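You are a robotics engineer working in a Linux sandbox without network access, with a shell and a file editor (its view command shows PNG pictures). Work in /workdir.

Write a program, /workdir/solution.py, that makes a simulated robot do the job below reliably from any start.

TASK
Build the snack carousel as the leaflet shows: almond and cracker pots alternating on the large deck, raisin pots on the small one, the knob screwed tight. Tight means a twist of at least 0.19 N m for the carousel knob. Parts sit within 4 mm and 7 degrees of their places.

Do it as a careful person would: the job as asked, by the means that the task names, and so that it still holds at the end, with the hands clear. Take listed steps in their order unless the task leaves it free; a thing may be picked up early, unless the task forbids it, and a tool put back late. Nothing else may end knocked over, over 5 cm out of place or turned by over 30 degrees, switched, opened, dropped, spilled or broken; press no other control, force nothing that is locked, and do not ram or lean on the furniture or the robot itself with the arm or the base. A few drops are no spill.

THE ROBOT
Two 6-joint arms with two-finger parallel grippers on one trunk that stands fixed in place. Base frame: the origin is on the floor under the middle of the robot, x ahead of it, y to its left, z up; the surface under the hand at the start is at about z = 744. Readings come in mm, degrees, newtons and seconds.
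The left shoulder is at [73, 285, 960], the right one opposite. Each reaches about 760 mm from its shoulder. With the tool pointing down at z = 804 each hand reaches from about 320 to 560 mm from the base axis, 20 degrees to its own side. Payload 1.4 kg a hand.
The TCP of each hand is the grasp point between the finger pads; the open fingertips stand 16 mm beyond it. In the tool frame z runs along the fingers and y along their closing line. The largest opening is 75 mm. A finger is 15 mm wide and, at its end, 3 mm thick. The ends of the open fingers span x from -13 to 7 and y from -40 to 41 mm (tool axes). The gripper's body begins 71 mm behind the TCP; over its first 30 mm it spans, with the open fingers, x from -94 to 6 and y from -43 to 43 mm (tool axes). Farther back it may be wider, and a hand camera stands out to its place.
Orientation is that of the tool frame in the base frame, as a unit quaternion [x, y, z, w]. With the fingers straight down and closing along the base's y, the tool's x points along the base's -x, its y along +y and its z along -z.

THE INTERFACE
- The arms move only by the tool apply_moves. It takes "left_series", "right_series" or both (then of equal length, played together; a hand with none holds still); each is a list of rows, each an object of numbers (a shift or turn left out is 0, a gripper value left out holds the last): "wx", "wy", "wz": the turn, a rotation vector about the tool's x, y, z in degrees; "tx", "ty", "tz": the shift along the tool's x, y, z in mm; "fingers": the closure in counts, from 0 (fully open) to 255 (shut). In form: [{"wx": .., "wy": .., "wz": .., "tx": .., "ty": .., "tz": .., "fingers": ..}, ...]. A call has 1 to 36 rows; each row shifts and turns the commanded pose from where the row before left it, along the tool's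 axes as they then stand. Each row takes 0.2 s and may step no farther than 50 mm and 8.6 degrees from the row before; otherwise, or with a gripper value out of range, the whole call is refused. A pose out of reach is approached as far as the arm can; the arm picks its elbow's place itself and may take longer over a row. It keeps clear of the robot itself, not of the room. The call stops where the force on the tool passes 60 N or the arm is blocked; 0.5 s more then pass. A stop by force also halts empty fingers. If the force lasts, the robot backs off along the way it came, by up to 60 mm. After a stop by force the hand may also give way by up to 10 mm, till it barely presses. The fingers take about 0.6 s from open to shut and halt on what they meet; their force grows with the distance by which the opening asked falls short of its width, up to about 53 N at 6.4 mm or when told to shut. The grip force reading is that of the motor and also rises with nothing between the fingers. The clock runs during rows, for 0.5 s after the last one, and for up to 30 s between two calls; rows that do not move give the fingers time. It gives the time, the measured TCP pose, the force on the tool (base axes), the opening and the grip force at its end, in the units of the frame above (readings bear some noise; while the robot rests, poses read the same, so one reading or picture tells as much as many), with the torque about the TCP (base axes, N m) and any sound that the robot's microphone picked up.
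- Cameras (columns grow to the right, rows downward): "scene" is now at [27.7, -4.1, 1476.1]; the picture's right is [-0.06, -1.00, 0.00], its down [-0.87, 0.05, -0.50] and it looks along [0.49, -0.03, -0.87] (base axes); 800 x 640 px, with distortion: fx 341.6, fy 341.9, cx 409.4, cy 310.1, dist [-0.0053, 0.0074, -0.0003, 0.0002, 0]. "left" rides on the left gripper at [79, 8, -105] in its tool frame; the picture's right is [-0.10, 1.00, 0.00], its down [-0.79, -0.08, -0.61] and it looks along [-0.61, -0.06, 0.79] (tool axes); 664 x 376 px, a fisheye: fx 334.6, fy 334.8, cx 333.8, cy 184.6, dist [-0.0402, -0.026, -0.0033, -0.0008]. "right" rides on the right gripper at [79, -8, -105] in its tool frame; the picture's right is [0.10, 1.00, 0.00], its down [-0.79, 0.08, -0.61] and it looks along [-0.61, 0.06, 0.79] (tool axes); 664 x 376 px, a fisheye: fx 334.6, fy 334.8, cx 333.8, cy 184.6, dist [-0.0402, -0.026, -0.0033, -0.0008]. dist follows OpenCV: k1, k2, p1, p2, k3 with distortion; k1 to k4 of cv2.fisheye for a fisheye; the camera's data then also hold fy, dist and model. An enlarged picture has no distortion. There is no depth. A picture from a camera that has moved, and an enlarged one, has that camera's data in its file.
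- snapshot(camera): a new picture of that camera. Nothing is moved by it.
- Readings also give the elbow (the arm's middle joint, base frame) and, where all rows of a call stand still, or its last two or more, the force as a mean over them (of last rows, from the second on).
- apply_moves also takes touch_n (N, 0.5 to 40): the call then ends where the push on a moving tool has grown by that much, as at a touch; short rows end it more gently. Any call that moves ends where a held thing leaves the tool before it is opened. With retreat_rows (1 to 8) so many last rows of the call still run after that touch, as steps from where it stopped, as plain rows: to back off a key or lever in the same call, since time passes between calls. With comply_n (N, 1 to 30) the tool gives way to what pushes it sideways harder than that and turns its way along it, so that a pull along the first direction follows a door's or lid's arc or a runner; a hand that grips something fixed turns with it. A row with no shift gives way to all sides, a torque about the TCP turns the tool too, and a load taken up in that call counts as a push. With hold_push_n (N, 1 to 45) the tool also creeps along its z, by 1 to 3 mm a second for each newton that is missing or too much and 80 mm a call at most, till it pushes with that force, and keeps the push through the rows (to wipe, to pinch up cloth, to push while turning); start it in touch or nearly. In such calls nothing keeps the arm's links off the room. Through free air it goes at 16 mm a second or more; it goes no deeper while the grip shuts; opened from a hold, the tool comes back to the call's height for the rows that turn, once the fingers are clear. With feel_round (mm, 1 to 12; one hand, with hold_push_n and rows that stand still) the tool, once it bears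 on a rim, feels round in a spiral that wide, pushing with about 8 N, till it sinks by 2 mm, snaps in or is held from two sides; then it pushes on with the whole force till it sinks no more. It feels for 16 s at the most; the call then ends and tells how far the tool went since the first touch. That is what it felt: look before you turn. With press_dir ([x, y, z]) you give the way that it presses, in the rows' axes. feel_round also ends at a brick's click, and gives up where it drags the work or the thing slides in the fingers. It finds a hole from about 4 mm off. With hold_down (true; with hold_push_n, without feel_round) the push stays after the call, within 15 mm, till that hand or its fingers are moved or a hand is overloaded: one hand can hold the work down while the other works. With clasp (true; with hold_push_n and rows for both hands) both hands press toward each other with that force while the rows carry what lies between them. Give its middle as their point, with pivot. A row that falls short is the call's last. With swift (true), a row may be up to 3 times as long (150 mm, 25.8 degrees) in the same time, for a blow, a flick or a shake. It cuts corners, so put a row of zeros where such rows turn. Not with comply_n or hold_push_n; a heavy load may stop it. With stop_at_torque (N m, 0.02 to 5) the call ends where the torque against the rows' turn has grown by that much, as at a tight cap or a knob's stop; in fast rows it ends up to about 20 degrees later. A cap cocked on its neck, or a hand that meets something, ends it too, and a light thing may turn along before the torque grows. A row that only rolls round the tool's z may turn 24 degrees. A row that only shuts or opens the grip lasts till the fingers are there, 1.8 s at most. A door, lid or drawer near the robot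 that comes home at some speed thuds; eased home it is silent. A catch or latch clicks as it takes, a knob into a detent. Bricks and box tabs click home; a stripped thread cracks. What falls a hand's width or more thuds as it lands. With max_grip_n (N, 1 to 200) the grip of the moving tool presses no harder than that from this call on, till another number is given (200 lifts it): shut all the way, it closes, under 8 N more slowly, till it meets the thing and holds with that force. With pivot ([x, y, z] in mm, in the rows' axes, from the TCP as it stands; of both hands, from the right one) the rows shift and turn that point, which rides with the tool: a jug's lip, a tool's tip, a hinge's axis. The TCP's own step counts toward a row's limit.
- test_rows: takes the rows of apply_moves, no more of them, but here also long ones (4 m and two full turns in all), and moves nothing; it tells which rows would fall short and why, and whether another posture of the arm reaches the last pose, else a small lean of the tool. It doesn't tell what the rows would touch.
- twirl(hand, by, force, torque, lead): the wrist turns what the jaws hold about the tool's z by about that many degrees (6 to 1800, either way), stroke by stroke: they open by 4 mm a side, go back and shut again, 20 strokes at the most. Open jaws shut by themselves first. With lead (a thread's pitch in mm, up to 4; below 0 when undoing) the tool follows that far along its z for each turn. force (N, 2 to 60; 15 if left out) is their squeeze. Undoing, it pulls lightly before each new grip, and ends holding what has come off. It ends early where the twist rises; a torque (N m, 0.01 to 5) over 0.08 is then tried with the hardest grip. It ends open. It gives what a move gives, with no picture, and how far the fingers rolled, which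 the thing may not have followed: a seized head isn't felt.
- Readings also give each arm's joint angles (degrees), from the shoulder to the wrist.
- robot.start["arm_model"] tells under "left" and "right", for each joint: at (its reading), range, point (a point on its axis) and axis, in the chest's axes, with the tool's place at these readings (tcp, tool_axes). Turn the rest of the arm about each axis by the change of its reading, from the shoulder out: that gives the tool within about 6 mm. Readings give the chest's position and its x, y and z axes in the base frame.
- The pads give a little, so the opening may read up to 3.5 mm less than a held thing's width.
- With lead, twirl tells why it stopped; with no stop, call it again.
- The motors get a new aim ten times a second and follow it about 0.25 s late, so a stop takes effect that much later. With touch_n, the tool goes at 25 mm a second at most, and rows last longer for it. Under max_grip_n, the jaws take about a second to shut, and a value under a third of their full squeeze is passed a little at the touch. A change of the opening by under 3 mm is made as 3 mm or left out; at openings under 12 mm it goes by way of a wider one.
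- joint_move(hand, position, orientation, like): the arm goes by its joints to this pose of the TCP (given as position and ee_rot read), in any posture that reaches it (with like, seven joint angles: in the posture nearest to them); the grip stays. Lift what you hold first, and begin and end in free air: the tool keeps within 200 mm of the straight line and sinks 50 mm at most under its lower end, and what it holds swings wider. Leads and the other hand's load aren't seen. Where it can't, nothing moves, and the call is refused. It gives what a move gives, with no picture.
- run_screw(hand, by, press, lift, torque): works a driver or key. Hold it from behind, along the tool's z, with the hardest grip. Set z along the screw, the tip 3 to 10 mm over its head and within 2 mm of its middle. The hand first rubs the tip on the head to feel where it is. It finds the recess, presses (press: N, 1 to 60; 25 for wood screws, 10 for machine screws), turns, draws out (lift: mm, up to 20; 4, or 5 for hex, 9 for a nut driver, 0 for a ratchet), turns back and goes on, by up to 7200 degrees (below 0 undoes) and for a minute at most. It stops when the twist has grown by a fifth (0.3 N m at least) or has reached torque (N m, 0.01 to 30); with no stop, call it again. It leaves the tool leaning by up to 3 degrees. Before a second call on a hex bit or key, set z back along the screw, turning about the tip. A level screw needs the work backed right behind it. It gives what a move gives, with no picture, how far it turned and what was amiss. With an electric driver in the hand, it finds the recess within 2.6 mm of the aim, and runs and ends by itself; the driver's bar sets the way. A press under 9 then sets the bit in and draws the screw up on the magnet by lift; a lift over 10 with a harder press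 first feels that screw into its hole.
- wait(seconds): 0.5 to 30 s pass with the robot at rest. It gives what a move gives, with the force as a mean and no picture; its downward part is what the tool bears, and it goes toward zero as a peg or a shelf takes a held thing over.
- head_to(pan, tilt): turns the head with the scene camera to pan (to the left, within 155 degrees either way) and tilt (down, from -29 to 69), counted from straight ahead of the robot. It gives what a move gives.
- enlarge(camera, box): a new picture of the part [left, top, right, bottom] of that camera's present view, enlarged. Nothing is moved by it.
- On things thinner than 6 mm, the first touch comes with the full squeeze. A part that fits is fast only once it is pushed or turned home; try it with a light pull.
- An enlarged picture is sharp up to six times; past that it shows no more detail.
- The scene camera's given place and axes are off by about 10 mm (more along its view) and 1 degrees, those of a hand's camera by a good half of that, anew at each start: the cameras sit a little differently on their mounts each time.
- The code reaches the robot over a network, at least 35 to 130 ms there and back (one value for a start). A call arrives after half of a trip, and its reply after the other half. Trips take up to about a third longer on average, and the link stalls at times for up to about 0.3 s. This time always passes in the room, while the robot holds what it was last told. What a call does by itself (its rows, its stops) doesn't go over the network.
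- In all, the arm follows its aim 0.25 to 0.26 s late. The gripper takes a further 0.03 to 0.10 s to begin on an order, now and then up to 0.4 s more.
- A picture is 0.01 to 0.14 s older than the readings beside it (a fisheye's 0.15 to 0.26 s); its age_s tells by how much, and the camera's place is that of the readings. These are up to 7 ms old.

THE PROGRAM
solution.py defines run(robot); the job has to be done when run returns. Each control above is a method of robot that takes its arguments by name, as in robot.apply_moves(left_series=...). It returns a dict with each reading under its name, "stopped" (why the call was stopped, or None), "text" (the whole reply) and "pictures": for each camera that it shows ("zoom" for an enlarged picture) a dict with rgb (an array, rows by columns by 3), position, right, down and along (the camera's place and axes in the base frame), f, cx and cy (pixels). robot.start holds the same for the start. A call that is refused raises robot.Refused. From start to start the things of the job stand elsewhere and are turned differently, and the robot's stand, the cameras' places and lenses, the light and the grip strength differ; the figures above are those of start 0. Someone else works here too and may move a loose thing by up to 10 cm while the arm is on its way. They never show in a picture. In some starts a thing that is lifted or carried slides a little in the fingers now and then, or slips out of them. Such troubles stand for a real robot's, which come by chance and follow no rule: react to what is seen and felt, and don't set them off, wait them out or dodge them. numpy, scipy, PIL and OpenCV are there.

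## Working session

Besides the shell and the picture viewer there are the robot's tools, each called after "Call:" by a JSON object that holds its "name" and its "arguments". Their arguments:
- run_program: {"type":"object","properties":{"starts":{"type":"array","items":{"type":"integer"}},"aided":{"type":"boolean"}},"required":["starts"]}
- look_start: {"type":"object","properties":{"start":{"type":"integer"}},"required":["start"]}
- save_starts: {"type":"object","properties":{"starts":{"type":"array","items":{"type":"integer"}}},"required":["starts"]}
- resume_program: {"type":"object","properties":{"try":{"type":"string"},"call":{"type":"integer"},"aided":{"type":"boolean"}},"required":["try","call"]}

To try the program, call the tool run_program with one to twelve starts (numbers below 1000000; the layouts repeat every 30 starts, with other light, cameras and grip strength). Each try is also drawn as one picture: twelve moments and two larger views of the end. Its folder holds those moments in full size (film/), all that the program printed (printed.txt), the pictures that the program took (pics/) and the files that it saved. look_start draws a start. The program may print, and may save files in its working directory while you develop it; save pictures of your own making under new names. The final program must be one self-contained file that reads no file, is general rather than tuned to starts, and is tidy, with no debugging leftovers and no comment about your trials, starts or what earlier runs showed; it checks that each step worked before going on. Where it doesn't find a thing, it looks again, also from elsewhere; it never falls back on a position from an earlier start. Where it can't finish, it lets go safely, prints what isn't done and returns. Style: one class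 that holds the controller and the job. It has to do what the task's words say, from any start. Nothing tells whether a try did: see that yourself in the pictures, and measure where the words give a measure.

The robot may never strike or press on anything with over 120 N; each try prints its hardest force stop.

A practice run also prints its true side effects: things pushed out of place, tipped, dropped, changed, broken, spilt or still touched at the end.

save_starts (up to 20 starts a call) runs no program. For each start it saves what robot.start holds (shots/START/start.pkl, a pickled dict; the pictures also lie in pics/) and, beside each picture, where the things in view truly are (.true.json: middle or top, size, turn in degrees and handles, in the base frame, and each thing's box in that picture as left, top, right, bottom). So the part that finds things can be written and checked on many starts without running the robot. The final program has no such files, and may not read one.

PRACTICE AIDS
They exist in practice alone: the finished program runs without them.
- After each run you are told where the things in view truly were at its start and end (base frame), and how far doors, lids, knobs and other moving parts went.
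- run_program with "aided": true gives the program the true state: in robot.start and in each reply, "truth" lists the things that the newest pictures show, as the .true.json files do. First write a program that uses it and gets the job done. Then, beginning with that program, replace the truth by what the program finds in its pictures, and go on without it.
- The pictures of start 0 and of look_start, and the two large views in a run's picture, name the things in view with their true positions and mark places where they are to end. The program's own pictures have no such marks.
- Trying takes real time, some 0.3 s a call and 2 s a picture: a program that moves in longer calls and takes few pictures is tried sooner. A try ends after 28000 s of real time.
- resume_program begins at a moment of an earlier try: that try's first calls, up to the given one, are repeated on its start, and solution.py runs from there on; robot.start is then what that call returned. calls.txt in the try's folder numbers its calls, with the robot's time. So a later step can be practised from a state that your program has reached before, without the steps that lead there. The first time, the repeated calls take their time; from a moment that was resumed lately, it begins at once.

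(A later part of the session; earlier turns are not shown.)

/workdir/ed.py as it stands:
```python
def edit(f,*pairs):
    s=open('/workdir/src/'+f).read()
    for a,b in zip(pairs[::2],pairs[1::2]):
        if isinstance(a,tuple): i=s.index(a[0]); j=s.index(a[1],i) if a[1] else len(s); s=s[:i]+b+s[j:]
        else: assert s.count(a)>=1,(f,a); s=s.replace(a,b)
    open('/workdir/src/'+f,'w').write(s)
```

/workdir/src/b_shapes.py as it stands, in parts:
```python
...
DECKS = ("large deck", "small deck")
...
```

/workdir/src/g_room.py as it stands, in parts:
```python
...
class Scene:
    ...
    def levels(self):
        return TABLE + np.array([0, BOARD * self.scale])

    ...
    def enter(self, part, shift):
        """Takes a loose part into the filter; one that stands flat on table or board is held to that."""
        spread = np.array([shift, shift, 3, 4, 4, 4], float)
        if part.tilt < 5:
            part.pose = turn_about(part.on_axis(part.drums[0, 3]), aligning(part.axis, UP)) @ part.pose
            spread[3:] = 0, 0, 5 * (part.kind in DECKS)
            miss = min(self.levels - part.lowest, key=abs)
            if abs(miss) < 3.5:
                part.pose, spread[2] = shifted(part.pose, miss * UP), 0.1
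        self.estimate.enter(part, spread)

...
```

```bash
cd /workdir && cat src/f_find.py src/x_rec.py mk.py chk.py findtest.py lg.sh
```

```text
# ----------------------------------------------------------------- finding

AREA = np.array([[220, -740], [840, 700]], float)  # The part of the table that is searched.
BOARD = 9.0
# Colours against white: log brightness, and red - green and green - blue as shares of the sum; then their spreads.
WHITE = (-0.1, 0.01, 0.01), (0.35, 0.03, 0.035)
BRASS = (-0.85, 0.12, 0.33), (0.4, 0.07, 0.1)
WALNUT = (-0.8, 0.16, 0.15), (0.35, 0.08, 0.1)
COLOURS = {  # Of a part's first drum, and of its last if that differs.
    "almond pot": [((-1.0, 0.22, 0.14), (0.35, 0.09, 0.1)), ((-1.0, 0.18, 0.15), (0.4, 0.07, 0.08))],
    "cracker pot": [((-0.3, 0.04, 0.29), (0.35, 0.055, 0.09)), ((-0.8, 0.14, 0.23), (0.45, 0.07, 0.1))],
    "raisin pot": [((-0.6, 0.11, -0.18), (0.4, 0.06, 0.08)), ((-1.35, 0.11, 0.08), (0.4, 0.06, 0.08))],
    "bearing": [((-0.4, 0.01, 0.01), (0.35, 0.035, 0.04)), BRASS],
    "knob": [WALNUT, BRASS], "collar": [BRASS], "large deck": [WALNUT], "small deck": [WALNUT],
    "foot": [WHITE], "long spacer": [WHITE], "short spacer": [WHITE],
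}
POT_RESTS = {0: 0, 17: 0.03, 42: 0.08, 67: 0.08, 90: 0.04, 180: 0.15}
RESTS = {**dict.fromkeys(POTS, POT_RESTS), "knob": {0: 0, 68: 0.08, 180: 0}, "bearing": {0: 0, 17: 0.04},
         "collar": {0: 0, 22: 0.04, 34: 0.04}, "long spacer": {0: 0, 28: 0.08, 90: 0.02}, "short spacer": {0: 0, 28: 0.05, 90: 0.02}}


def overhead(pictures, detail=1.4):
    """One picture, looking straight down, from several that were taken from one place."""
    tiles = [View(picture) for picture in pictures]
    eye = tiles[0].eye
    rows, columns = ((AREA[1] - AREA[0]) * detail).astype(int)
    cy, cx = (AREA[1] - eye[:2]) * detail
    view = View(dict(rgb=np.zeros((rows, columns, 3), np.float32), position=eye, right=[0, -1, 0], down=[-1, 0, 0],
                     along=-UP, f=(eye[2] - TABLE) * detail, cx=cx, cy=cy))
    corners = np.float32([[0.3, 0.2], [0.7, 0.2], [0.3, 0.8], [0.7, 0.8]] * view.size)
    view.blocked[:] = 1
    for tile in tiles:
        warp = cv2.getPerspectiveTransform(np.float32(tile.project(view.at_height(corners, TABLE))), corners)
        rgb, blocked = (cv2.warpPerspective(image, warp, view.size, borderValue=255) for image in (tile.rgb, tile.blocked))
        shown = blocked == 0
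        shared = shown & (view.blocked == 0)
        gain = view.rgb[shared].mean(0, float) / rgb[shared].mean(0) if shared.any() else 1
        view.rgb[shown], view.blocked[shown] = gain * rgb[shown], 0
    view.blocked = cv2.dilate(view.blocked, np.ones((9, 9)))
    middle = view.rgb[::2, np.abs(AREA[1, 1] - np.arange(columns) / detail) < 250].reshape(-1, 3)
    view.white = np.median(middle[middle[:, 2] >= np.percentile(middle[:, 2], 95)], 0)
    return view


def level_grid(height, step=4):
    """Points all over the searched area at one height."""
    return np.mgrid[AREA[0, 0]:AREA[1, 0]:step, AREA[0, 1]:AREA[1, 1]:step, height:height + 1].T[0]


def match_white(view, other):
    """Gives a view its white from one that has it, by the points of the table that both show."""
    points = level_grid(TABLE + BOARD / 2, 10)
    points = points[view.shows(points) & other.shows(points)][None]
    own, known = (sample(v.rgb, v.project(points))[0] + 1.0 for v in (view, other))
    view.white = other.white * np.median(own / known, 0)


def likeness(view, colour):
    """For every other pixel, how likely it has this colour rather than one that is common in the picture."""
    if not hasattr(view, "shades"):
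        rgb = cv2.GaussianBlur(np.float32(view.rgb), (0, 0), 1.2)[::2, ::2] / np.float32(view.white) + 0.02
        total = rgb.sum(2)
        view.shades = np.dstack([np.log(total / 3), -np.diff(rgb) / total[..., None]])
        cell = np.array([0.08, 0.015, 0.02])
        bins = tuple(np.clip((view.shades - [-3, -0.3, -0.4]) / cell, 0, 63).astype(int).transpose(2, 0, 1))
        counts = np.zeros((64, 64, 64))
        np.add.at(counts, tuple(index[view.blocked[::2, ::2] == 0][::2] for index in bins), 1)
        view.commonness = (ndimage.gaussian_filter(counts, (2.5, 1, 1)) / counts.sum() / cell.prod()).astype(np.float32)[bins]
    middle, spread = np.array(colour, np.float32)
    density = 80 * np.exp(-0.5 * np.square(view.shades - middle) @ spread ** -2)
    return density / (density + view.commonness + 6)


def models_of(kind, scales, levels, upright=False):
    """The part in every way that it may rest at these heights, each with a handicap for how seldom it does so."""
    models = []
    for (tilt, handicap), scale in itertools.product({0: 0}.items() if upright else RESTS.get(kind, {0: 0}).items(), scales):
        flat = tilt % 180 == 0
        turns = np.arange(0, 360 / (len(DRUMS[kind]) - 2), 5) if kind in DECKS else [0] if flat else np.arange(0, 360, 30 if tilt > 60 else 45)
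        for turn, level in itertools.product(turns, levels[:1] if tilt % 90 else levels):
            part = Part(kind, frame(spin(UP, turn) @ spin([0, 1, 0], tilt)), scale)
            models.append((part.at(shifted(part.pose, (level - part.lowest) * UP)), handicap))
    return models


class Finder:
    """Looks for parts in several views, the first from overhead: colours tell where to try, edges decide."""

    def __init__(self, views, known, chance, level=None):
        self.views, self.known, self.chance, self.level = views, list(known), chance, level
        self.bases = []  # Known parts that others may lie on.
        self.grains = {view: cv2.GaussianBlur(view.grain, (0, 0), 2.1)[::2, ::2].copy() for view in views}
        self.likeness = lru_cache(2 * len(views))(likeness)

    def like(self, view, colour, pixels):
        return sample(self.likeness(view, colour), pixels / 2)

    def seeds(self, models):
        """Places at which the colour or the round top of the part's first drum stands out, the best first."""
        model, above = models[0][0], self.views[0]
        points = np.stack([level_grid(height) for height in {8 * round(part.core[2] / 8) for part, _ in models}])
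        votes, voters = np.zeros((2, *points.shape[:-1]))
        for view in self.views[::-1]:
            free = np.ones(view.blocked.shape, np.float32)
            for part in set(self.known) - set(self.bases):
                for corners in part.rims():
                    cv2.fillConvexPoly(free, cv2.convexHull(view.project(corners).astype(np.int32)), 0)
            pixels = view.project(points)
            weights = view.shows(points) * sample(cv2.erode(free, np.ones((7, 7))), pixels)
            votes += weights * self.like(view, COLOURS[model.kind][0], pixels)
            voters += weights
        near, wide = (ndimage.gaussian_filter(votes / (voters + 0.5), np.array([0, k, k]) * model.radius / 4) for k in (0.45, 1.2))
        radius = model.radius * above.focal[0] / (above.eye[2] - model.core[2])
        offsets = np.mgrid[-int(radius) - 4:radius + 4, -int(radius) - 4:radius + 4].T
        circle = np.abs(norm(offsets) - radius) < 2.5
        roundness = sum(cv2.filter2D(above.grain[..., i], -1, doubled(unit(offsets))[..., i] * circle / circle.sum()) for i in (0, 1))
        merit = near - wide + weights * np.sqrt(near) * sample(cv2.dilate(roundness, np.ones((7, 7))), pixels)
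        chance = self.chance(points)
        merit = np.where(chance > 0, merit * chance, -1)
        while merit.max() > -1:
            seed = points.reshape(-1, 3)[merit.argmax()]
            yield seed
            merit[norm(np.cross(points - seed, unit(seed - above.eye))) < np.clip(1.3 * model.radius, 20, 60)] = -1

    def rate(self, part, views, shifts=np.zeros((1, 3))):
        """How well edges and colours agree with the part at each of these shifts."""
        total, weight = np.zeros(len(shifts)), 0.3
        for view in views:
            edges = Edges.of(view, part, 0, self.known, 5)
            if len(edges.points) < 6:
                continue
            moves = np.tensordot(shifts, edges.flow, (1, 1))
            pixels = edges.pixels + moves
            grain = sample(self.grains[view], pixels / 2) if len(shifts) > 1 else sample(view.grain, pixels)
            agreement = np.average(np.einsum("spk,pk->sp", grain, doubled(edges.normals)), 1, edges.trust)
            drums = part.drums[edges.drums]
            cores = carry(part.pose, np.column_stack([drums[:, :2], drums[:, 2:4].mean(1)]))
            inner = view.project(0.75 * edges.points + 0.25 * cores) + moves
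            first, last = (self.like(view, COLOURS[part.kind][i], inner) for i in (0, -1))
            colour = np.average(np.where(edges.drums < len(part.drums) - 1, first, last), 1, np.sqrt(edges.trust))
            total += edges.share_in_view * (agreement + 0.5 * colour)
            weight += edges.share_in_view
        return total / weight

    def fits_in(self, part, shifts=0):
        """How readily the part is believed to be there, and at that height."""
        chance = np.minimum(self.chance(part.top + shifts), self.chance(part.on_axis(0) + shifts)) > 0
        return chance * (1 - 0.2 * (abs(self.level(part.middle + shifts) - part.lowest) > 5)
                         if self.level and abs((part.tilt + 45) % 90 - 45) < 5 else 1)

    def best_near(self, seed, models):
        """The rating and the best fit of any of these models whose first drum lies near the seed."""
        above = self.views[0]
        around = seed + np.mgrid[-20:21:20, -20:21:20, -20:21:20].reshape(3, -1).T
        views = [above, *sorted(self.views[1:], key=lambda view: -view.shows(around).mean() / norm(view.eye - seed))[:4]]
        shifts = np.mgrid[-42:43:3, -42:43:3, :1].reshape(3, -1).T
        shifts = shifts[norm(shifts) < models[0][0].radius + 3]
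        tried, fits = [], []
        for model, handicap in models:
            part = model.at(shifted(model.pose, above.at_height(above.project(seed), model.core[2]) - model.core))
            ratings = self.rate(part, views, shifts) * self.fits_in(part, shifts)
            tried.append((ratings.max() - handicap, part.at(shifted(part.pose, shifts[ratings.argmax()])), handicap))
        for _, part, handicap in sorted(tried, key=lambda entry: -entry[0])[:4]:
            part = fit_part(part, views, [8, 8, 3, 10, 10, 10] if handicap else [8, 8, 1, 0, 0, 10], (5, 3, 2, 2), self.known)
            whole = np.all(self.chance(0.8 * np.vstack(list(part.rims())) + 0.2 * part.middle) > 0)
            fits.append((self.rate(part, views)[0] * self.fits_in(part) * whole - handicap, part))
        return max(fits, key=lambda entry: entry[0])

    def find(self, models, count, sure, least):
        """Up to so many parts that look like one of the models, with their ratings."""
        found, fits = {}, []

        def accept(bar):
            for rating, part in sorted(fits, key=lambda entry: -entry[0]):
                apart = all(other.distance(part.middle) > 0.3 * min(part.radius, part.height) for other in self.known)
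                if rating > bar and apart and len(found) < count:
                    found[part] = rating
                    self.known.append(part)

        for seed in itertools.islice(self.seeds(models), count + 9):
            fits.append(self.best_near(seed, models))
            accept(sure)
            if len(found) == count:
                break
        accept(least)
        print('  find', models[0][0].kind, ' '.join('%.2f/%d%s' % (r, p.tilt, '*' * (p in found)) for r, p in fits if r > 0.5))  #D
        return found


import pickle, time, traceback
np.set_printoptions(precision=1,suppress=True,linewidth=170)
class Rec:
    def __init__(s,robot):
        s.r=robot; s.start=robot.start; s.Refused=robot.Refused; s.log=[('start',{},s.strip(robot.start))]; s.misses=[]; s.t=0; s.states={}; s.views={}
    def strip(s,r):
        o=dict(r); o['pictures']={c:{k:v for k,v in p.items() if k!='rgb'} for c,p in r.get('pictures',{}).items()}; return o
    def __getattr__(s,n):
        def f(**k):
            r=getattr(s.r,n)(**k); s.log.append((n,k,s.strip(r))); s.t=r.get('t',s.t)
            for l in r['text'].split('\n'):
                if l and not r.get('pictures') and not l.startswith(('t:','left_','right_','left joints','right joints','chest','head','scene','zoom','Picture','picture','truth','stops so far')): print('   !! call',len(s.log)-1,l[:90],r.get('left_position'),r.get('right_position'),s.t)
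            return r
        return f
    def held(s,x,views,part,arm,seen):
        h=part.at(inverse(arm.tool)@part.pose); t=''
        for view,ok in zip(views,seen):
            view.pose=view.carrier.camera(view)[0]; e=Edges.of(view,part,3,x.scene.parts); t+=' %d%s%.2f/%.1f'%(view.n,'-+'[ok],support([e]),e.share_in_view)
            s.views[view.n]=(view.pose,[(p.kind,p.pose.copy(),p.scale) for p in x.scene.parts+[part]],np.packbits(view.blocked))
        print('   hold'+t,h.middle-arm.held.middle,difference(h.pose,arm.held.pose)[3:])
    def keep(s,x):
        S=x.scene; things=[S.estimate,S.head,*x.arms,*S.parts]; P=lambda p:p and (p.kind,p.pose.copy(),p.scale)
        s.states[len(s.log)-1]=copy.deepcopy(dict(arms=[{**{k:v for k,v in vars(a).items() if k!='kinematics'},'held':P(a.held)} for a in x.arms],head=S.head.pose,scale=S.scale,cov=S.estimate.covariance,
            owners=[things.index(o) for o in S.estimate.owners],furniture={k:v for k,v in vars(S.furniture).items() if k!='view'},**{k:[P(p) for p in getattr(S,k)] for k in('loose','stack','pots')}))
    def save(s): pickle.dump(s.log,open('log.pkl','wb')); pickle.dump(dict(states=s.states,misses=s.misses,views=s.views),open('state.pkl','wb'))
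def restore(x,d):
    S=x.scene=Scene.__new__(Scene); S.head=Head(d['head']); S.estimate=Estimate(d['scale']); S.furniture=Furniture.__new__(Furniture); vars(S.furniture).update(d['furniture']); S.last_seen={}
    for k in('loose','stack','pots'): setattr(S,k,[Part(*p) for p in d[k]])
    for a,v in zip(x.arms,d['arms']): vars(a).update(v); a.held=v['held'] and Part(*v['held'])
    S.foot=S.stack[0]; things=[S.estimate,S.head,*x.arms,*S.parts]; S.estimate.owners=[things[i] for i in d['owners']]; S.estimate.covariance=d['cov']
def spy(rec):
    obs=Scene.observe
    def observe(S,view,H=(),**k):
        a=view.carrier; H=list(H)
        if not isinstance(a,Arm) or not rec.states: return obs(S,view,H,**k)
        near=min(S.parts,key=lambda p:p.distance(a.tool[:3,3])); b=near.top-a.tool[:3,3]; ok=obs(S,view,H,**k)
        E=[(p,Edges.of(view,p,3,S.parts+H)) for p in S.parts]; low=min([(support([e]),p.kind) for p,e in E if e.share_in_view>.7 and e.trust.sum()>15],default=(1,''))
        print('   see',view.n,'-+'[ok],near.kind,'%.2f/%.2f'%(support([dict(E)[near]]),dict(E)[near].share_in_view),near.top-a.tool[:3,3]-b,'low %.2f %s'%low if low[0]<.6 else '')
        rec.views[view.n]=(view.pose,[(p.kind,p.pose.copy(),p.scale) for p in S.parts+H],np.packbits(view.blocked)); return ok
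    Scene.observe=observe
RESUME=None
def run(robot):
    robot=Rec(robot); spy(robot); t=time.time()
    if RESUME: robot.start=RESUME['start']
    x=CarouselBuilder(robot)
    if RESUME:
        restore(x,RESUME['state']); x.survey=lambda*a:0
    try: x.build()
    except Exception: print(traceback.format_exc())
    if x.scene: robot.keep(x)
    robot.save(); print(' '*2400); print('END t',robot.t,'real %.0f cpu %.0f'%(time.time()-t,time.process_time()))
"""mk.py [extra files] | mk.py resume RUN CALL [extra] | mk.py final"""
import sys,glob,pickle,base64,zlib,numpy as np
a=sys.argv[1:]; src=''.join(open(f).read() for f in sorted(glob.glob('src/[a-w]_*.py')))
if a[:1]==['final']:
    src=''.join(l for l in src.splitlines(True) if not l.rstrip().endswith('#D'))+'def run(robot):\n    CarouselBuilder(robot).build()\n'
else:
    src+=open('src/x_rec.py').read()
    if a[:1]==['resume']:
        run,call=a[1],int(a[2]); a=a[3:]; st=pickle.load(open(run+'/log.pkl','rb'))[0][2]
        for c,p in st['pictures'].items(): p['rgb']=np.zeros((640,800,3) if c=='scene' else (376,664,3),np.uint8)
        src+='import base64,zlib\nRESUME=pickle.loads(zlib.decompress(base64.b64decode(%r)))\n'%base64.b64encode(zlib.compress(pickle.dumps(dict(start=st,state=pickle.load(open(run+'/state.pkl','rb'))['states'][call]))))
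    src+=''.join(open(f).read() for f in a)
compile(src,'solution.py','exec'); open('solution.py','w').write(src)
import sys; from findtest import *; from off import state
for run in [r[5:] for a in sys.argv[1:] for r in sorted(glob.glob('runs/'+a)) if os.path.exists(r+'/state.pkl')]:
    x=state(run); s=int(run.split('start')[1]); print(run,'scale %.4f (%.4f)'%(x.scene.scale,true_scale(truth(s%30))),compare(x.scene,s),[round(p.lowest-TABLE,1) for p in x.scene.loose if p.kind in DECKS])
"""findtest.py RUN... : replays the survey of recorded runs"""
import sys,time; from data import *; load()
def recorded(run,upto=None):
    L=pickle.load(open(run+'/log.pkl','rb')); F=pics(run)[3:]; st=dict(L[0][2]); st['pictures']={c:pic(run+f'/pics/000_{c}.png') for c in('left','right','scene')}
    class R: start=st
    x=CarouselBuilder(R); V={'scene':[],'left':[],'right':[]}; i=0
    for n,(name,k,r) in list(enumerate(L))[1:upto]:
        for a in x.arms:
            if a.side+'_position' in r: a.read(r)
        if r['pictures']:
            c=k['camera']; p=pic(F[i]); i+=1
            if c!='scene': a=getattr(x,c); p=View(p,a); p.pose=a.camera(p)[0]; p.block_fingers(); p.n=n
            V[c].append(p)
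    return x,V
def compare(S,s):
    T=truth(s%30); out=[]
    P=[(p,min([t for t in T if KIND.get(t['name'],t['name'])==p.kind] or T,key=lambda t:norm(np.array(t['centre'])-p.middle))) for p in S.loose]
    A=np.array([p.middle for p,t in P]); B=np.array([t['centre'] for p,t in P]); w=np.ones(len(A))
    for _ in range(6):
        a,b=np.average(A,0,w),np.average(B,0,w); R=Rotation.align_vectors(A-a,B-b,w)[0]; D=A-a-R.apply(B-b); w=1/(1+norm(D)**2/4)**2
    return 'med %.1f '%np.median(norm(D))+' '.join('%s%s/%d(%d)'%(p.kind,d.round(),p.tilt,t['tilt']) for (p,t),d in zip(P,D) if norm(d)>3 or min(abs(p.tilt-t['tilt']),abs(180-p.tilt-t['tilt']))>5)+' missing %s'%S.missing()
if __name__=='__main__':
  for run in [r for a in sys.argv[1:] for r in sorted(glob.glob('runs/'+a))]:
    end=min(pickle.load(open(run+'/state.pkl','rb'))['states'] or [10**6]); x,V=recorded(run,end+1); t=time.time(); W=dict(V)
    x.call=lambda*a,**k:0; x.clear_view=x.look_again=lambda:0; x.overhead_view=lambda:overhead(V['scene'][:3]); x.tour=lambda arm,*a,**k:W.pop(arm.side,[])
    x.survey(0,57); s=int(run.split('start')[1])
    print(run,'%.0fs scale %.4f (%.4f)'%(time.time()-t,x.scene.scale,true_scale(truth(s%30))),compare(x.scene,s))
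    for a in x.arms: print(a.errors)
#!/bin/bash
# lg.sh RUN [from-regex] [lines]
grep -v "stops so far" runs/$1/printed.txt | grep -v "^   see.* + .*\] $" | grep -v '^ *$' | cut -c1-150 | sed -n "/${2:-.}/,\$p" | head -${3:-100}
```

```bash
cd /workdir && export OMP_NUM_THREADS=1 OPENBLAS_NUM_THREADS=1 && python3 - <<'E'
from ed import edit
edit('g_room.py','''            miss = min(self.levels - part.lowest, key=abs)
            if abs(miss) < 3.5:
''','''            on_its_board = part.kind in DECKS and part.kind not in self.last_seen
            miss = min(self.levels[int(on_its_board):] - part.lowest, key=abs)
            if abs(miss) < 3.5 or on_its_board:
''')
E
python3 mk.py && time python3 findtest.py '020_start43' '018_start10' 2>&1 | grep -v "^  find" | tail -20; cat src/e_plan.py
```

```text
calib 7 8 1.0239566051065896
calib 16 24 1.0260320517688413
runs/020_start43 19s scale 1.0262 (1.0307) med 0.6 raisin pot[-1. -4.  1.]/90(90) almond pot[ 0.  3. -1.]/11(13) long spacer[  5. -22.   1.]/92(90) missing {}
[-7.02 -1.69 -2.78 -0.38 -1.13 -0.06  0.07  0.26  0.93 -2.73 -1.85 -0.98  0.01 -0.21  1.14  1.66  0.13  0.34  0.02 -0.41  0.06 -0.19  0.01]
[-8.45 -2.59  2.57 -0.43 -0.37 -0.42 -0.82 -0.08  0.33 -1.17 -1.3   0.94  0.03 -0.03  0.38  0.18 -0.2   0.18  0.43 -1.51  0.2  -0.29 -0.08]
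calib 7 8 0.9626207861166455
calib 17 25 0.9542801492974522
runs/018_start10 28s scale 0.9535 (0.9609) med 0.7 collar[ 2. -1. -3.]/36(36) missing {}
[11.95  3.6  -3.6  -0.05 -0.53 -0.18  0.24 -1.56  1.15  1.97  1.32 -0.28  0.1  -0.06  0.51  0.87 -0.11 -0.53 -0.01 -1.09 -0.1  -0.11 -0.  ]
[-16.39   7.41   8.09  -0.3   -0.57   0.08  -0.65  -1.85   2.25  -4.9   -1.4   -2.37   0.16  -0.13   0.44   1.32  -0.1   -0.11   0.29  -0.32   0.06  -0.03  -0.08]
# ---------------------------------------------------------------- planning

FAR = 30.0  # A clearance beyond this many mm is of no interest.
AROUND = np.arange(0, 360, 7.5)
# Where a part may be held: height on its axis, the tool's z at that point, and a cost.
POT_HOLDS = [(53, 2, 0), (54, 8, 0.5), (42, 4, 0.4), (42, 10, 0.9), (30, 8, 1), (14, 8, 1.5)]
HOLDS = {
    "almond pot": POT_HOLDS,
    "cracker pot": POT_HOLDS,
    "raisin pot": [(39, 2, 0), (40, 8, 0.5), (30, 4, 0.4), (30, 10, 0.9), (20, 8, 1), (10, 8, 1.5)],
    "bearing": [(6, 8, 0), (6, 10.5, 0), (6, 12.5, 0.6), (8.3, 12.5, 1.2)],
    "collar": [(4.7, 9, 0), (4.7, 11.8, 0), (4.7, 13.3, 0.6), (7.3, 13.3, 1.2)],
    "short spacer": [(9, 7.5, 0), (9, 10, 0.3), (9, 12.5, 1)],
    "long spacer": [(27, 4, 0), (29, 8, 0.3), (31, 11, 1), (20, 8, 0.7)],
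    "knob": [(27, 3, 0), (27, 8, 0.4), (27, 11, 1)],
    "large deck": [(26, 3, 0), (28, 8, 0.7)],
    "small deck": [(24, 4, 0), (25, 8, 0.7)],
}


class Room:
    """What an arm has to keep clear of: parts, furniture and the balls that fill the other arm."""

    BODY = (frame(pos=[60, 0, 875]), np.array([100, 420, 20])), (frame(pos=[-20, 0, 1200]), np.array([50, 55, 350]))

    def __init__(self, parts, furniture, boxes=(), balls=None):
        self.parts, self.balls, self.boxes = parts, balls, [*self.BODY, *furniture.boxes, *boxes]
        self.floors, self.pegs = [furniture.table, furniture.board], furniture.pegs

    def clearance(self, arm, joints, balls):
        """For each set of joint angles, the gap between the nearest thing and the arm with these balls on its tool."""
        return np.concatenate([self.gaps(*arm_balls(arm, some, balls)) for some in np.array_split(joints, 1 + len(joints) // 200)])

    def gaps(self, middles, radii):
        """For each set of balls, the gap to the nearest thing. Fingertips may come close to table and board."""
        points, sizes = middles.reshape(-1, 3), np.tile(radii, len(middles))
        gaps, low = np.full(len(points), FAR), points[:, 2] - sizes < TABLE + FAR
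        ground = np.min([box_distance(floor, points[low]) for floor in self.floors], 0) - sizes[low]
        gaps[low] = np.min([ground + 4 * np.clip(ground * 5, -1, 1) * (sizes[low] < 3),
                            *(box_distance(peg, points[low]) - sizes[low] for peg in self.pegs)], 0)
        for box in self.boxes:
            gaps = np.minimum(gaps, box_distance(box, points) - sizes)
        if self.balls:
            gaps = np.minimum(gaps, (cdist(points, self.balls[0]) - self.balls[1] - 45).min(1) - sizes)
        lengths = np.sum(points ** 2, 1)
        for part in self.parts:
            reach = np.hypot(part.radius, part.height / 2) + sizes + FAR
            near = np.flatnonzero(lengths - 2 * points @ part.middle + part.middle @ part.middle < reach ** 2)
            gaps[near] = np.minimum(gaps[near], part.distance(points[near]) - sizes[near])
        return (gaps - np.clip(sizes / 4 - 1, 0, 3)).reshape(middles.shape[:2]).min(1)


def box_distance(box, points):
    outside = np.abs(carry(inverse(box[0]), points)) - box[1]
    return norm(np.maximum(outside, 0)) + np.minimum(outside.max(-1), 0)


def load_balls(held):
    """Balls along the rims and flanks of a held part."""
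    return np.pad(np.vstack(list(held.rims())), ((0, 0), (0, 1)), constant_values=3)


def grip_on(part, lean, height, depth):
    """The tool's pose in the part's frame."""
    rot = spin([0, 1, 0], 180 + lean)
    return frame(rot, height * part.scale * UP - rot @ [depth / 4 - 3, 0, depth])


def grips_for(part):
    """Grips that lean off the part's axis by any angle, and their costs."""
    choices = list(itertools.product(range(-175, 181, 5), HOLDS[part.kind]))
    return (np.array([grip_on(part, lean, *hold[:2]) for lean, hold in choices]),
            np.array([hold[2] + min(abs(lean), 60) / 40 for lean, hold in choices]))


def tools_around(part, grips):
    """Tool poses for each grip at each angle round the part's axis."""
    return (part.pose @ frame(spin(UP, AROUND)) @ grips[:, None]).reshape(-1, 4, 4)


def way_out(tools):
    """The direction along which open fingers come to a part and leave it: between upward and their own length."""
    closing = tools[..., :3, 1]
    return unit(2 * (UP - closing[..., 2:] * closing) - tools[..., :3, 2])


def strain(arm, room, balls, *stages):
    """The cost of having the tool at each of these poses in every stage; infinite where it cannot be there."""
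    cost, alive = np.zeros((2, len(stages[0]))), np.arange(len(stages[0]))
    for tools in stages:
        joints, leeway = arm.solve(tools[alive])
        fit = leeway > 0
        fit[fit] = room.clearance(arm, joints[fit], balls[::-9]) > 0
        alive, joints, leeway = alive[fit], joints[fit], leeway[fit]
        clearance = room.clearance(arm, joints, balls)
        cost[:, alive] = np.maximum(cost[:, alive], [3 / (leeway + 1.5), 8 / (np.maximum(clearance, 0) + 0.7)])
        alive = alive[clearance > 0]
    total = np.full(len(stages[0]), np.inf)
    total[alive] = cost[:, alive].sum(0)
    return total


def opening_for(part, gap):
    return min(part.girth + 2 * gap, 75.0)


def taking_costs(arm, room, part, grips):
    tools = tools_around(part, grips)
    stages = [shifted(tools, distance * way_out(tools)) for distance in (0, 10, 22, 40)]
    return strain(arm, room, hand_balls(arm, opening_for(part, 6)), *stages).reshape(len(grips), -1)


def setting_costs(arm, room, goal, grips, entry):
    """Costs of lowering a part by `entry` mm to its goal, and how far above the goal the hand has to let go."""
    tools, balls = tools_around(goal, grips), hand_balls(arm, opening_for(goal, 5))
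    cost = strain(arm, room, balls, shifted(tools, (entry + 20) * UP), shifted(tools, entry * UP))
    best, short = np.full(len(tools), np.inf), np.zeros(len(tools))
    for height in np.linspace(entry, 0, 2 + int(entry / 8))[1:]:
        alive = np.isfinite(cost)
        cost[alive] = np.maximum(cost[alive], strain(arm, room, balls, shifted(tools[alive], height * UP)))
        if height < max(1, entry - 40):
            better = cost + height / 12 < best
            best[better], short[better] = cost[better] + height / 12, height
    return best.reshape(len(grips), -1), short.reshape(len(grips), -1)


def longest_stroke(arm, room, knob, grips):
    """The grip that turns the knob farthest in one stroke, placed where the stroke begins, and its degrees."""
    tools = tools_around(knob, grips)
    balls = hand_balls(arm, opening_for(knob, 10)) + [0, 0, 0, 4]
    free = strain(arm, room, balls, shifted(tools, 3 * UP), shifted(tools, -8 * UP)).reshape(len(grips), -1) < 3
    runs = np.cumprod([np.roll(free, i, 1) for i in range(21)], 0).sum(0)
    i, j = np.unravel_index(np.argmax(runs - 3 * grips[:, 2, 2, None] * free), runs.shape)
    return frame(spin(UP, AROUND[j])) @ grips[i], (runs[i, j] - 1) * AROUND[1]


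class Planner:
    """Finds the cheapest way to get a part to a seat, or else out of the way, with stops to grip it anew."""

    REGRIP = 5

    def __init__(self, arms, room, stops, seat=None, entry=0):
        self.room, self.stops, self.seat = room, stops, seat
        self.grips, self.grip_costs = grips_for(seat or stops[0])
        # For each arm and grip: where to carry the part, and the cost from there on.
        self.targets = {arm: np.full(len(self.grips), seat) for arm in arms}
        self.onward = {arm: setting_costs(arm, room, seat, self.grips, entry)[0].min(1) if seat
                       else np.full(len(self.grips), np.inf) for arm in arms}

    @cached_property
    def stop_costs(self):
        return [{arm: taking_costs(arm, self.room, stop, self.grips).min(1) for arm in self.onward} for stop in self.stops]

    def allow_another_stop(self):
        leaving = [min(np.min(costs[arm] + self.grip_costs + onward) for arm, onward in self.onward.items())
                   if self.seat else 0 for costs in self.stop_costs]
        for stop, costs, cost in zip(self.stops, self.stop_costs, leaving):
            for arm, onward in self.onward.items():
                total = costs[arm] + cost + self.REGRIP * (1 + stop.tilt / 90)
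                self.targets[arm][total < onward] = stop
                np.minimum(onward, total, out=onward)

    def best(self, parts):
        """The arm, the part, the grip on it and where to carry it; None if there is no way."""
        ways = [(arm, part, shape, taking_costs(arm, self.room, shape, self.grips) + self.grip_costs[:, None]
                 + norm(part.middle - (self.seat or part).middle) / 400)
                for arm in self.onward for part in parts
                for shape in ([part, part.flipped] if part.kind in WASHERS and part.tilt > 45 else [part])]
        for stops in range(5):
            arm, part, shape, taking = min(ways, key=lambda way: np.min(way[3] + self.onward[way[0]][:, None]))
            total = taking + self.onward[arm][:, None]
            if total.min() < 10 * (stops + 1):
                i, j = np.unravel_index(total.argmin(), total.shape)
                print(' plan', arm.side, part.kind, part.middle.round(), 'tilt %.0f lean %d hold %d cost %.1f take %.1f stops %d' % (shape.tilt, i // len(HOLDS[part.kind]) * 5 - 175, i % len(HOLDS[part.kind]), total[i, j], taking[i, j], stops), 'seat' if self.targets[arm][i] is self.seat else (self.targets[arm][i].middle.round(), self.targets[arm][i].axis))  #D
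                part.pose = shape.pose
                return arm, part, frame(spin(UP, AROUND[j])) @ self.grips[i], self.targets[arm][i]
            self.allow_another_stop()
        return None


def outlooks(arm, room, view, points, count, leans, random):
    """Joint angles, unlike one another, at which a hand's camera with this view shows all the points best."""
    turns = random.uniform([-170, leans[0], -30], [170, leans[1], 30], (6000, 3)).T
    rots = spin(UP, turns[0]) @ spin([0, 1, 0], 180 - turns[1]) @ spin([1, 0, 0], turns[2])
    sights = arm.mount[:3, 3] + random.uniform(200, 420, (len(rots), 1)) * unit([-0.4, 0, 1])
    tools = frame(rots, random.choice(points, len(rots)) - np.einsum("nij,nj->ni", rots, sights))
    tools = tools[strain(arm, room, hand_balls(arm, 75) + [0, 0, 0, 25], tools) < 1.5]
    joints, cameras = arm.solve(tools)[0], tools @ arm.mount
    detail = np.array([view.shows(points, 15, camera) * (300 * sights[:, 2] / norm(sights) ** 2) ** 2
                       for camera in cameras for sights in [camera[:3, 3] - points]])
    seen, novelty, chosen = np.zeros(len(points)), np.ones(len(tools)), []
    for _ in range(min(count, len(tools))):
        best = np.argmax((1 - np.exp(-detail)) @ np.exp(-seen) * novelty)
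        seen += detail[best]
        novelty = np.minimum(novelty, np.sqrt(norm((joints - joints[best]) / [50, 60, 80, 70, 70, 90])))
        chosen.append(joints[best])
    return sorted(chosen, key=lambda angles: angles[5])


def vantages(arm, room, part, closing, count):
    """Joint angles at which a hand's camera sees, from one or two sides, a part that the other hand holds along this line."""
    bearings, leans, extras = np.mgrid[-120:121:8, 6:63:8, 0:181:30].reshape(3, -1)
    rots = spin(UP, bearings) @ spin([0, 1, 0], 180 - leans)
    sights = arm.mount[:3, 3] + (200 + part.radius + extras)[:, None] * unit([-0.55, 0, 1])
    tools = frame(rots, part.middle - np.einsum("nij,nj->ni", rots, sights))
    costs = (strain(arm, room, hand_balls(arm, 75) + [0, 0, 0, 15], tools) + extras / 100 + abs(leans - 34) / 30
             + 2 * (rots[..., 1] @ closing) ** 2)
    tools, bearings, costs = (values[costs.argsort()[:400]] for values in (tools, bearings, costs))
    joints, apart = arm.solve(tools)[0], np.clip(arm.kinematics.sign * (bearings - bearings[:, None]), 0, 50)
    for _ in range(4):
        totals = costs if count == 1 else costs[:, None] + costs - apart / 16
        if np.isinf(totals.min()):
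            break
        chosen = joints[list(np.unravel_index(totals.argmin(), totals.shape))]
        cut_off = [goal for goal in chosen if route(arm, room, hand_balls(arm, 75) + [0, 0, 0, 10], goal) is None]
        if not cut_off:
            return chosen
        costs[cdist(joints, cut_off).min(1) < 40] = np.inf
    return []


def low_way(arm, room, balls, ends):
    """Joint angles that carry a part as low over the table, and as far from its edge, as is practical."""
    tools = arm.chain(ends)[0]
    start, end = (tools @ arm.held.pose)[:, :3, 3]
    count = 3 + int(max(norm((end - start)[:2]) / 16, np.abs(ends[1] - ends[0]).max() / 8))
    tools = arm.chain(np.linspace(*ends, count))[0]
    heights, sides = np.arange(TABLE + 18, max(start[2], end[2], TABLE + 110) + 50, 14), np.arange(-4, 5) * 24
    places = (np.linspace(start, end, count)[:, None, None] * [1, 1, 0] + heights[:, None] * UP
              + sides[:, None, None] * unit(np.cross(UP, end - start)))

    def solve(stations, points):
        rots = tools[stations, :3, :3]
        return arm.solve(frame(rots, points - rots @ arm.held.pose[:3, 3]).reshape(-1, 4, 4))

    joints, leeway = solve(np.arange(count)[:, None, None], places)
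    clearance, points = np.full(len(joints), -10.0), places.reshape(-1, 3)
    clearance[leeway > -1] = room.clearance(arm, joints[leeway > -1], balls[::-2])
    from_edge = -box_distance(room.floors[0], points * [1, 1, 0] + (TABLE - 120) * UP)
    costs = (4 + (points[:, 2] - TABLE) / 30 - from_edge / 40 + np.maximum(18 - clearance, 0) ** 2).reshape(places.shape[:3])
    moves = np.mgrid[-1:2, -1:2, -1:2].T.transpose(2, 1, 0, 3)
    cell, goal = (np.array([i, 4, np.abs(heights - point[2]).argmin()]) for i, point in ((0, start), (count - 1, end)))
    to_go = np.full(costs.shape, 1e9)
    for _ in range(sum(costs.shape) * 2):
        to_go = ndimage.grey_erosion(to_go, structure=-3 * norm(moves), mode="constant", cval=1e9) + costs
        to_go[tuple(goal)] = 0
    cells, to_go = [cell], np.pad(to_go, 1, constant_values=1e9)
    while (cell != goal).any():
        cell = min(cell + moves.reshape(-1, 3), key=lambda near: to_go[tuple(near + 1)] + 3 * norm(near - cells[-1]))
        cells.append(cell)
    cells = np.array(cells).T
    path = np.vstack([ends[0], solve(cells[0], places[tuple(cells)])[0][1:-1], ends[1]])
    return (path[:-2] + 2 * path[1:-1] + path[2:]) / 4


def route(arm, room, balls, goal):
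    """Joint angles along a short, clear way from where the arm is to the goal; None if there is none."""
    ends = np.stack([arm.joints, goal])
    tools = arm.chain(ends)[0]
    end_gaps = room.clearance(arm, ends, balls)
    low, high = arm.kinematics.limits.T + arm.errors[6:12]

    def via(poses):
        return np.clip(arm.solve(poses)[0], low + 3, high - 3)

    inward = unit((arm.kinematics.base - tools[:, :3, 3]) * [1, 1, 0])
    dodges = np.array(list(itertools.product(itertools.product((0, 30, 70, 120, 180), (0, 60, 130)), repeat=2)))
    detours = [via(shifted(tools, dodge[:, :1] * UP + dodge[:, 1:] * inward)) for dodge in dodges[norm(dodges).sum(1).argsort()]]
    random = np.random.default_rng(0)
    for first, last in [via(shifted(tools, random.normal([-20, 0, 80], 45, (2, 3)))) for _ in range(60)]:
        detours.append([first, (first + last) / 2 + random.normal([0, -15, 0, 0, 0, 0], 10).clip(-20, 20), last])
    choices = [(low_way(arm, room, balls, ends), 10)] if arm.held else []
    choices += [(detour, 22) for detour in detours]
    best, best_slack = None, -np.inf
    for detour, gap in choices:
        corners = [ends[0], *np.clip(detour, low + 2, high - 2), ends[1]]
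        path = np.vstack([np.linspace(a, b, 2 + int(norm((b - a) * [1, 1, 0.8, 0.5, 0.4, 0.25]))) for a, b in zip(corners, corners[1:])])
        gone = np.r_[0, np.cumsum(norm(np.diff(arm.chain(path)[0][:, :3, 3], axis=0)))]
        wanted = np.minimum(np.minimum(end_gaps[0] + 0.15 * gone, end_gaps[1] + 0.15 * (gone[-1] - gone)) - 3, gap)
        slack = np.min(room.clearance(arm, path, balls) - wanted)
        if slack > best_slack:
            best, best_slack = path, slack
        if slack > 0:
            break
    if arm.held and gap > 10 or best_slack < 0: print('   route gap', gap, 'slack %.1f' % best_slack, end_gaps)  #D
    return best if best_slack > -8 else None


def paced(poses, step, step_degrees):
    """Poses picked along a path, a row apart, starting and ending gently."""
    turns = norm(turn_of(np.swapaxes(poses[:-1, :3, :3], 1, 2) @ poses[1:, :3, :3]))
    gone = np.r_[0, np.cumsum(np.maximum(norm(np.diff(poses[:, :3, 3], axis=0)) / step, turns / step_degrees) + 1e-9)]
    count = int(np.ceil(gone[-1] + min(1.7, gone[-1])))
    pace = np.minimum(np.minimum(np.arange(count) + 1, count - np.arange(count)) * 0.4, 1)
    marks = np.interp(np.cumsum(pace) / pace.sum() * gone[-1], gone, np.arange(len(gone)))
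    return [blend(poses[i], poses[i + 1], mark - i) for mark in marks for i in [min(int(mark), len(poses) - 2)]]


real	0m47.517s
user	0m47.689s
sys	0m0.640s
```

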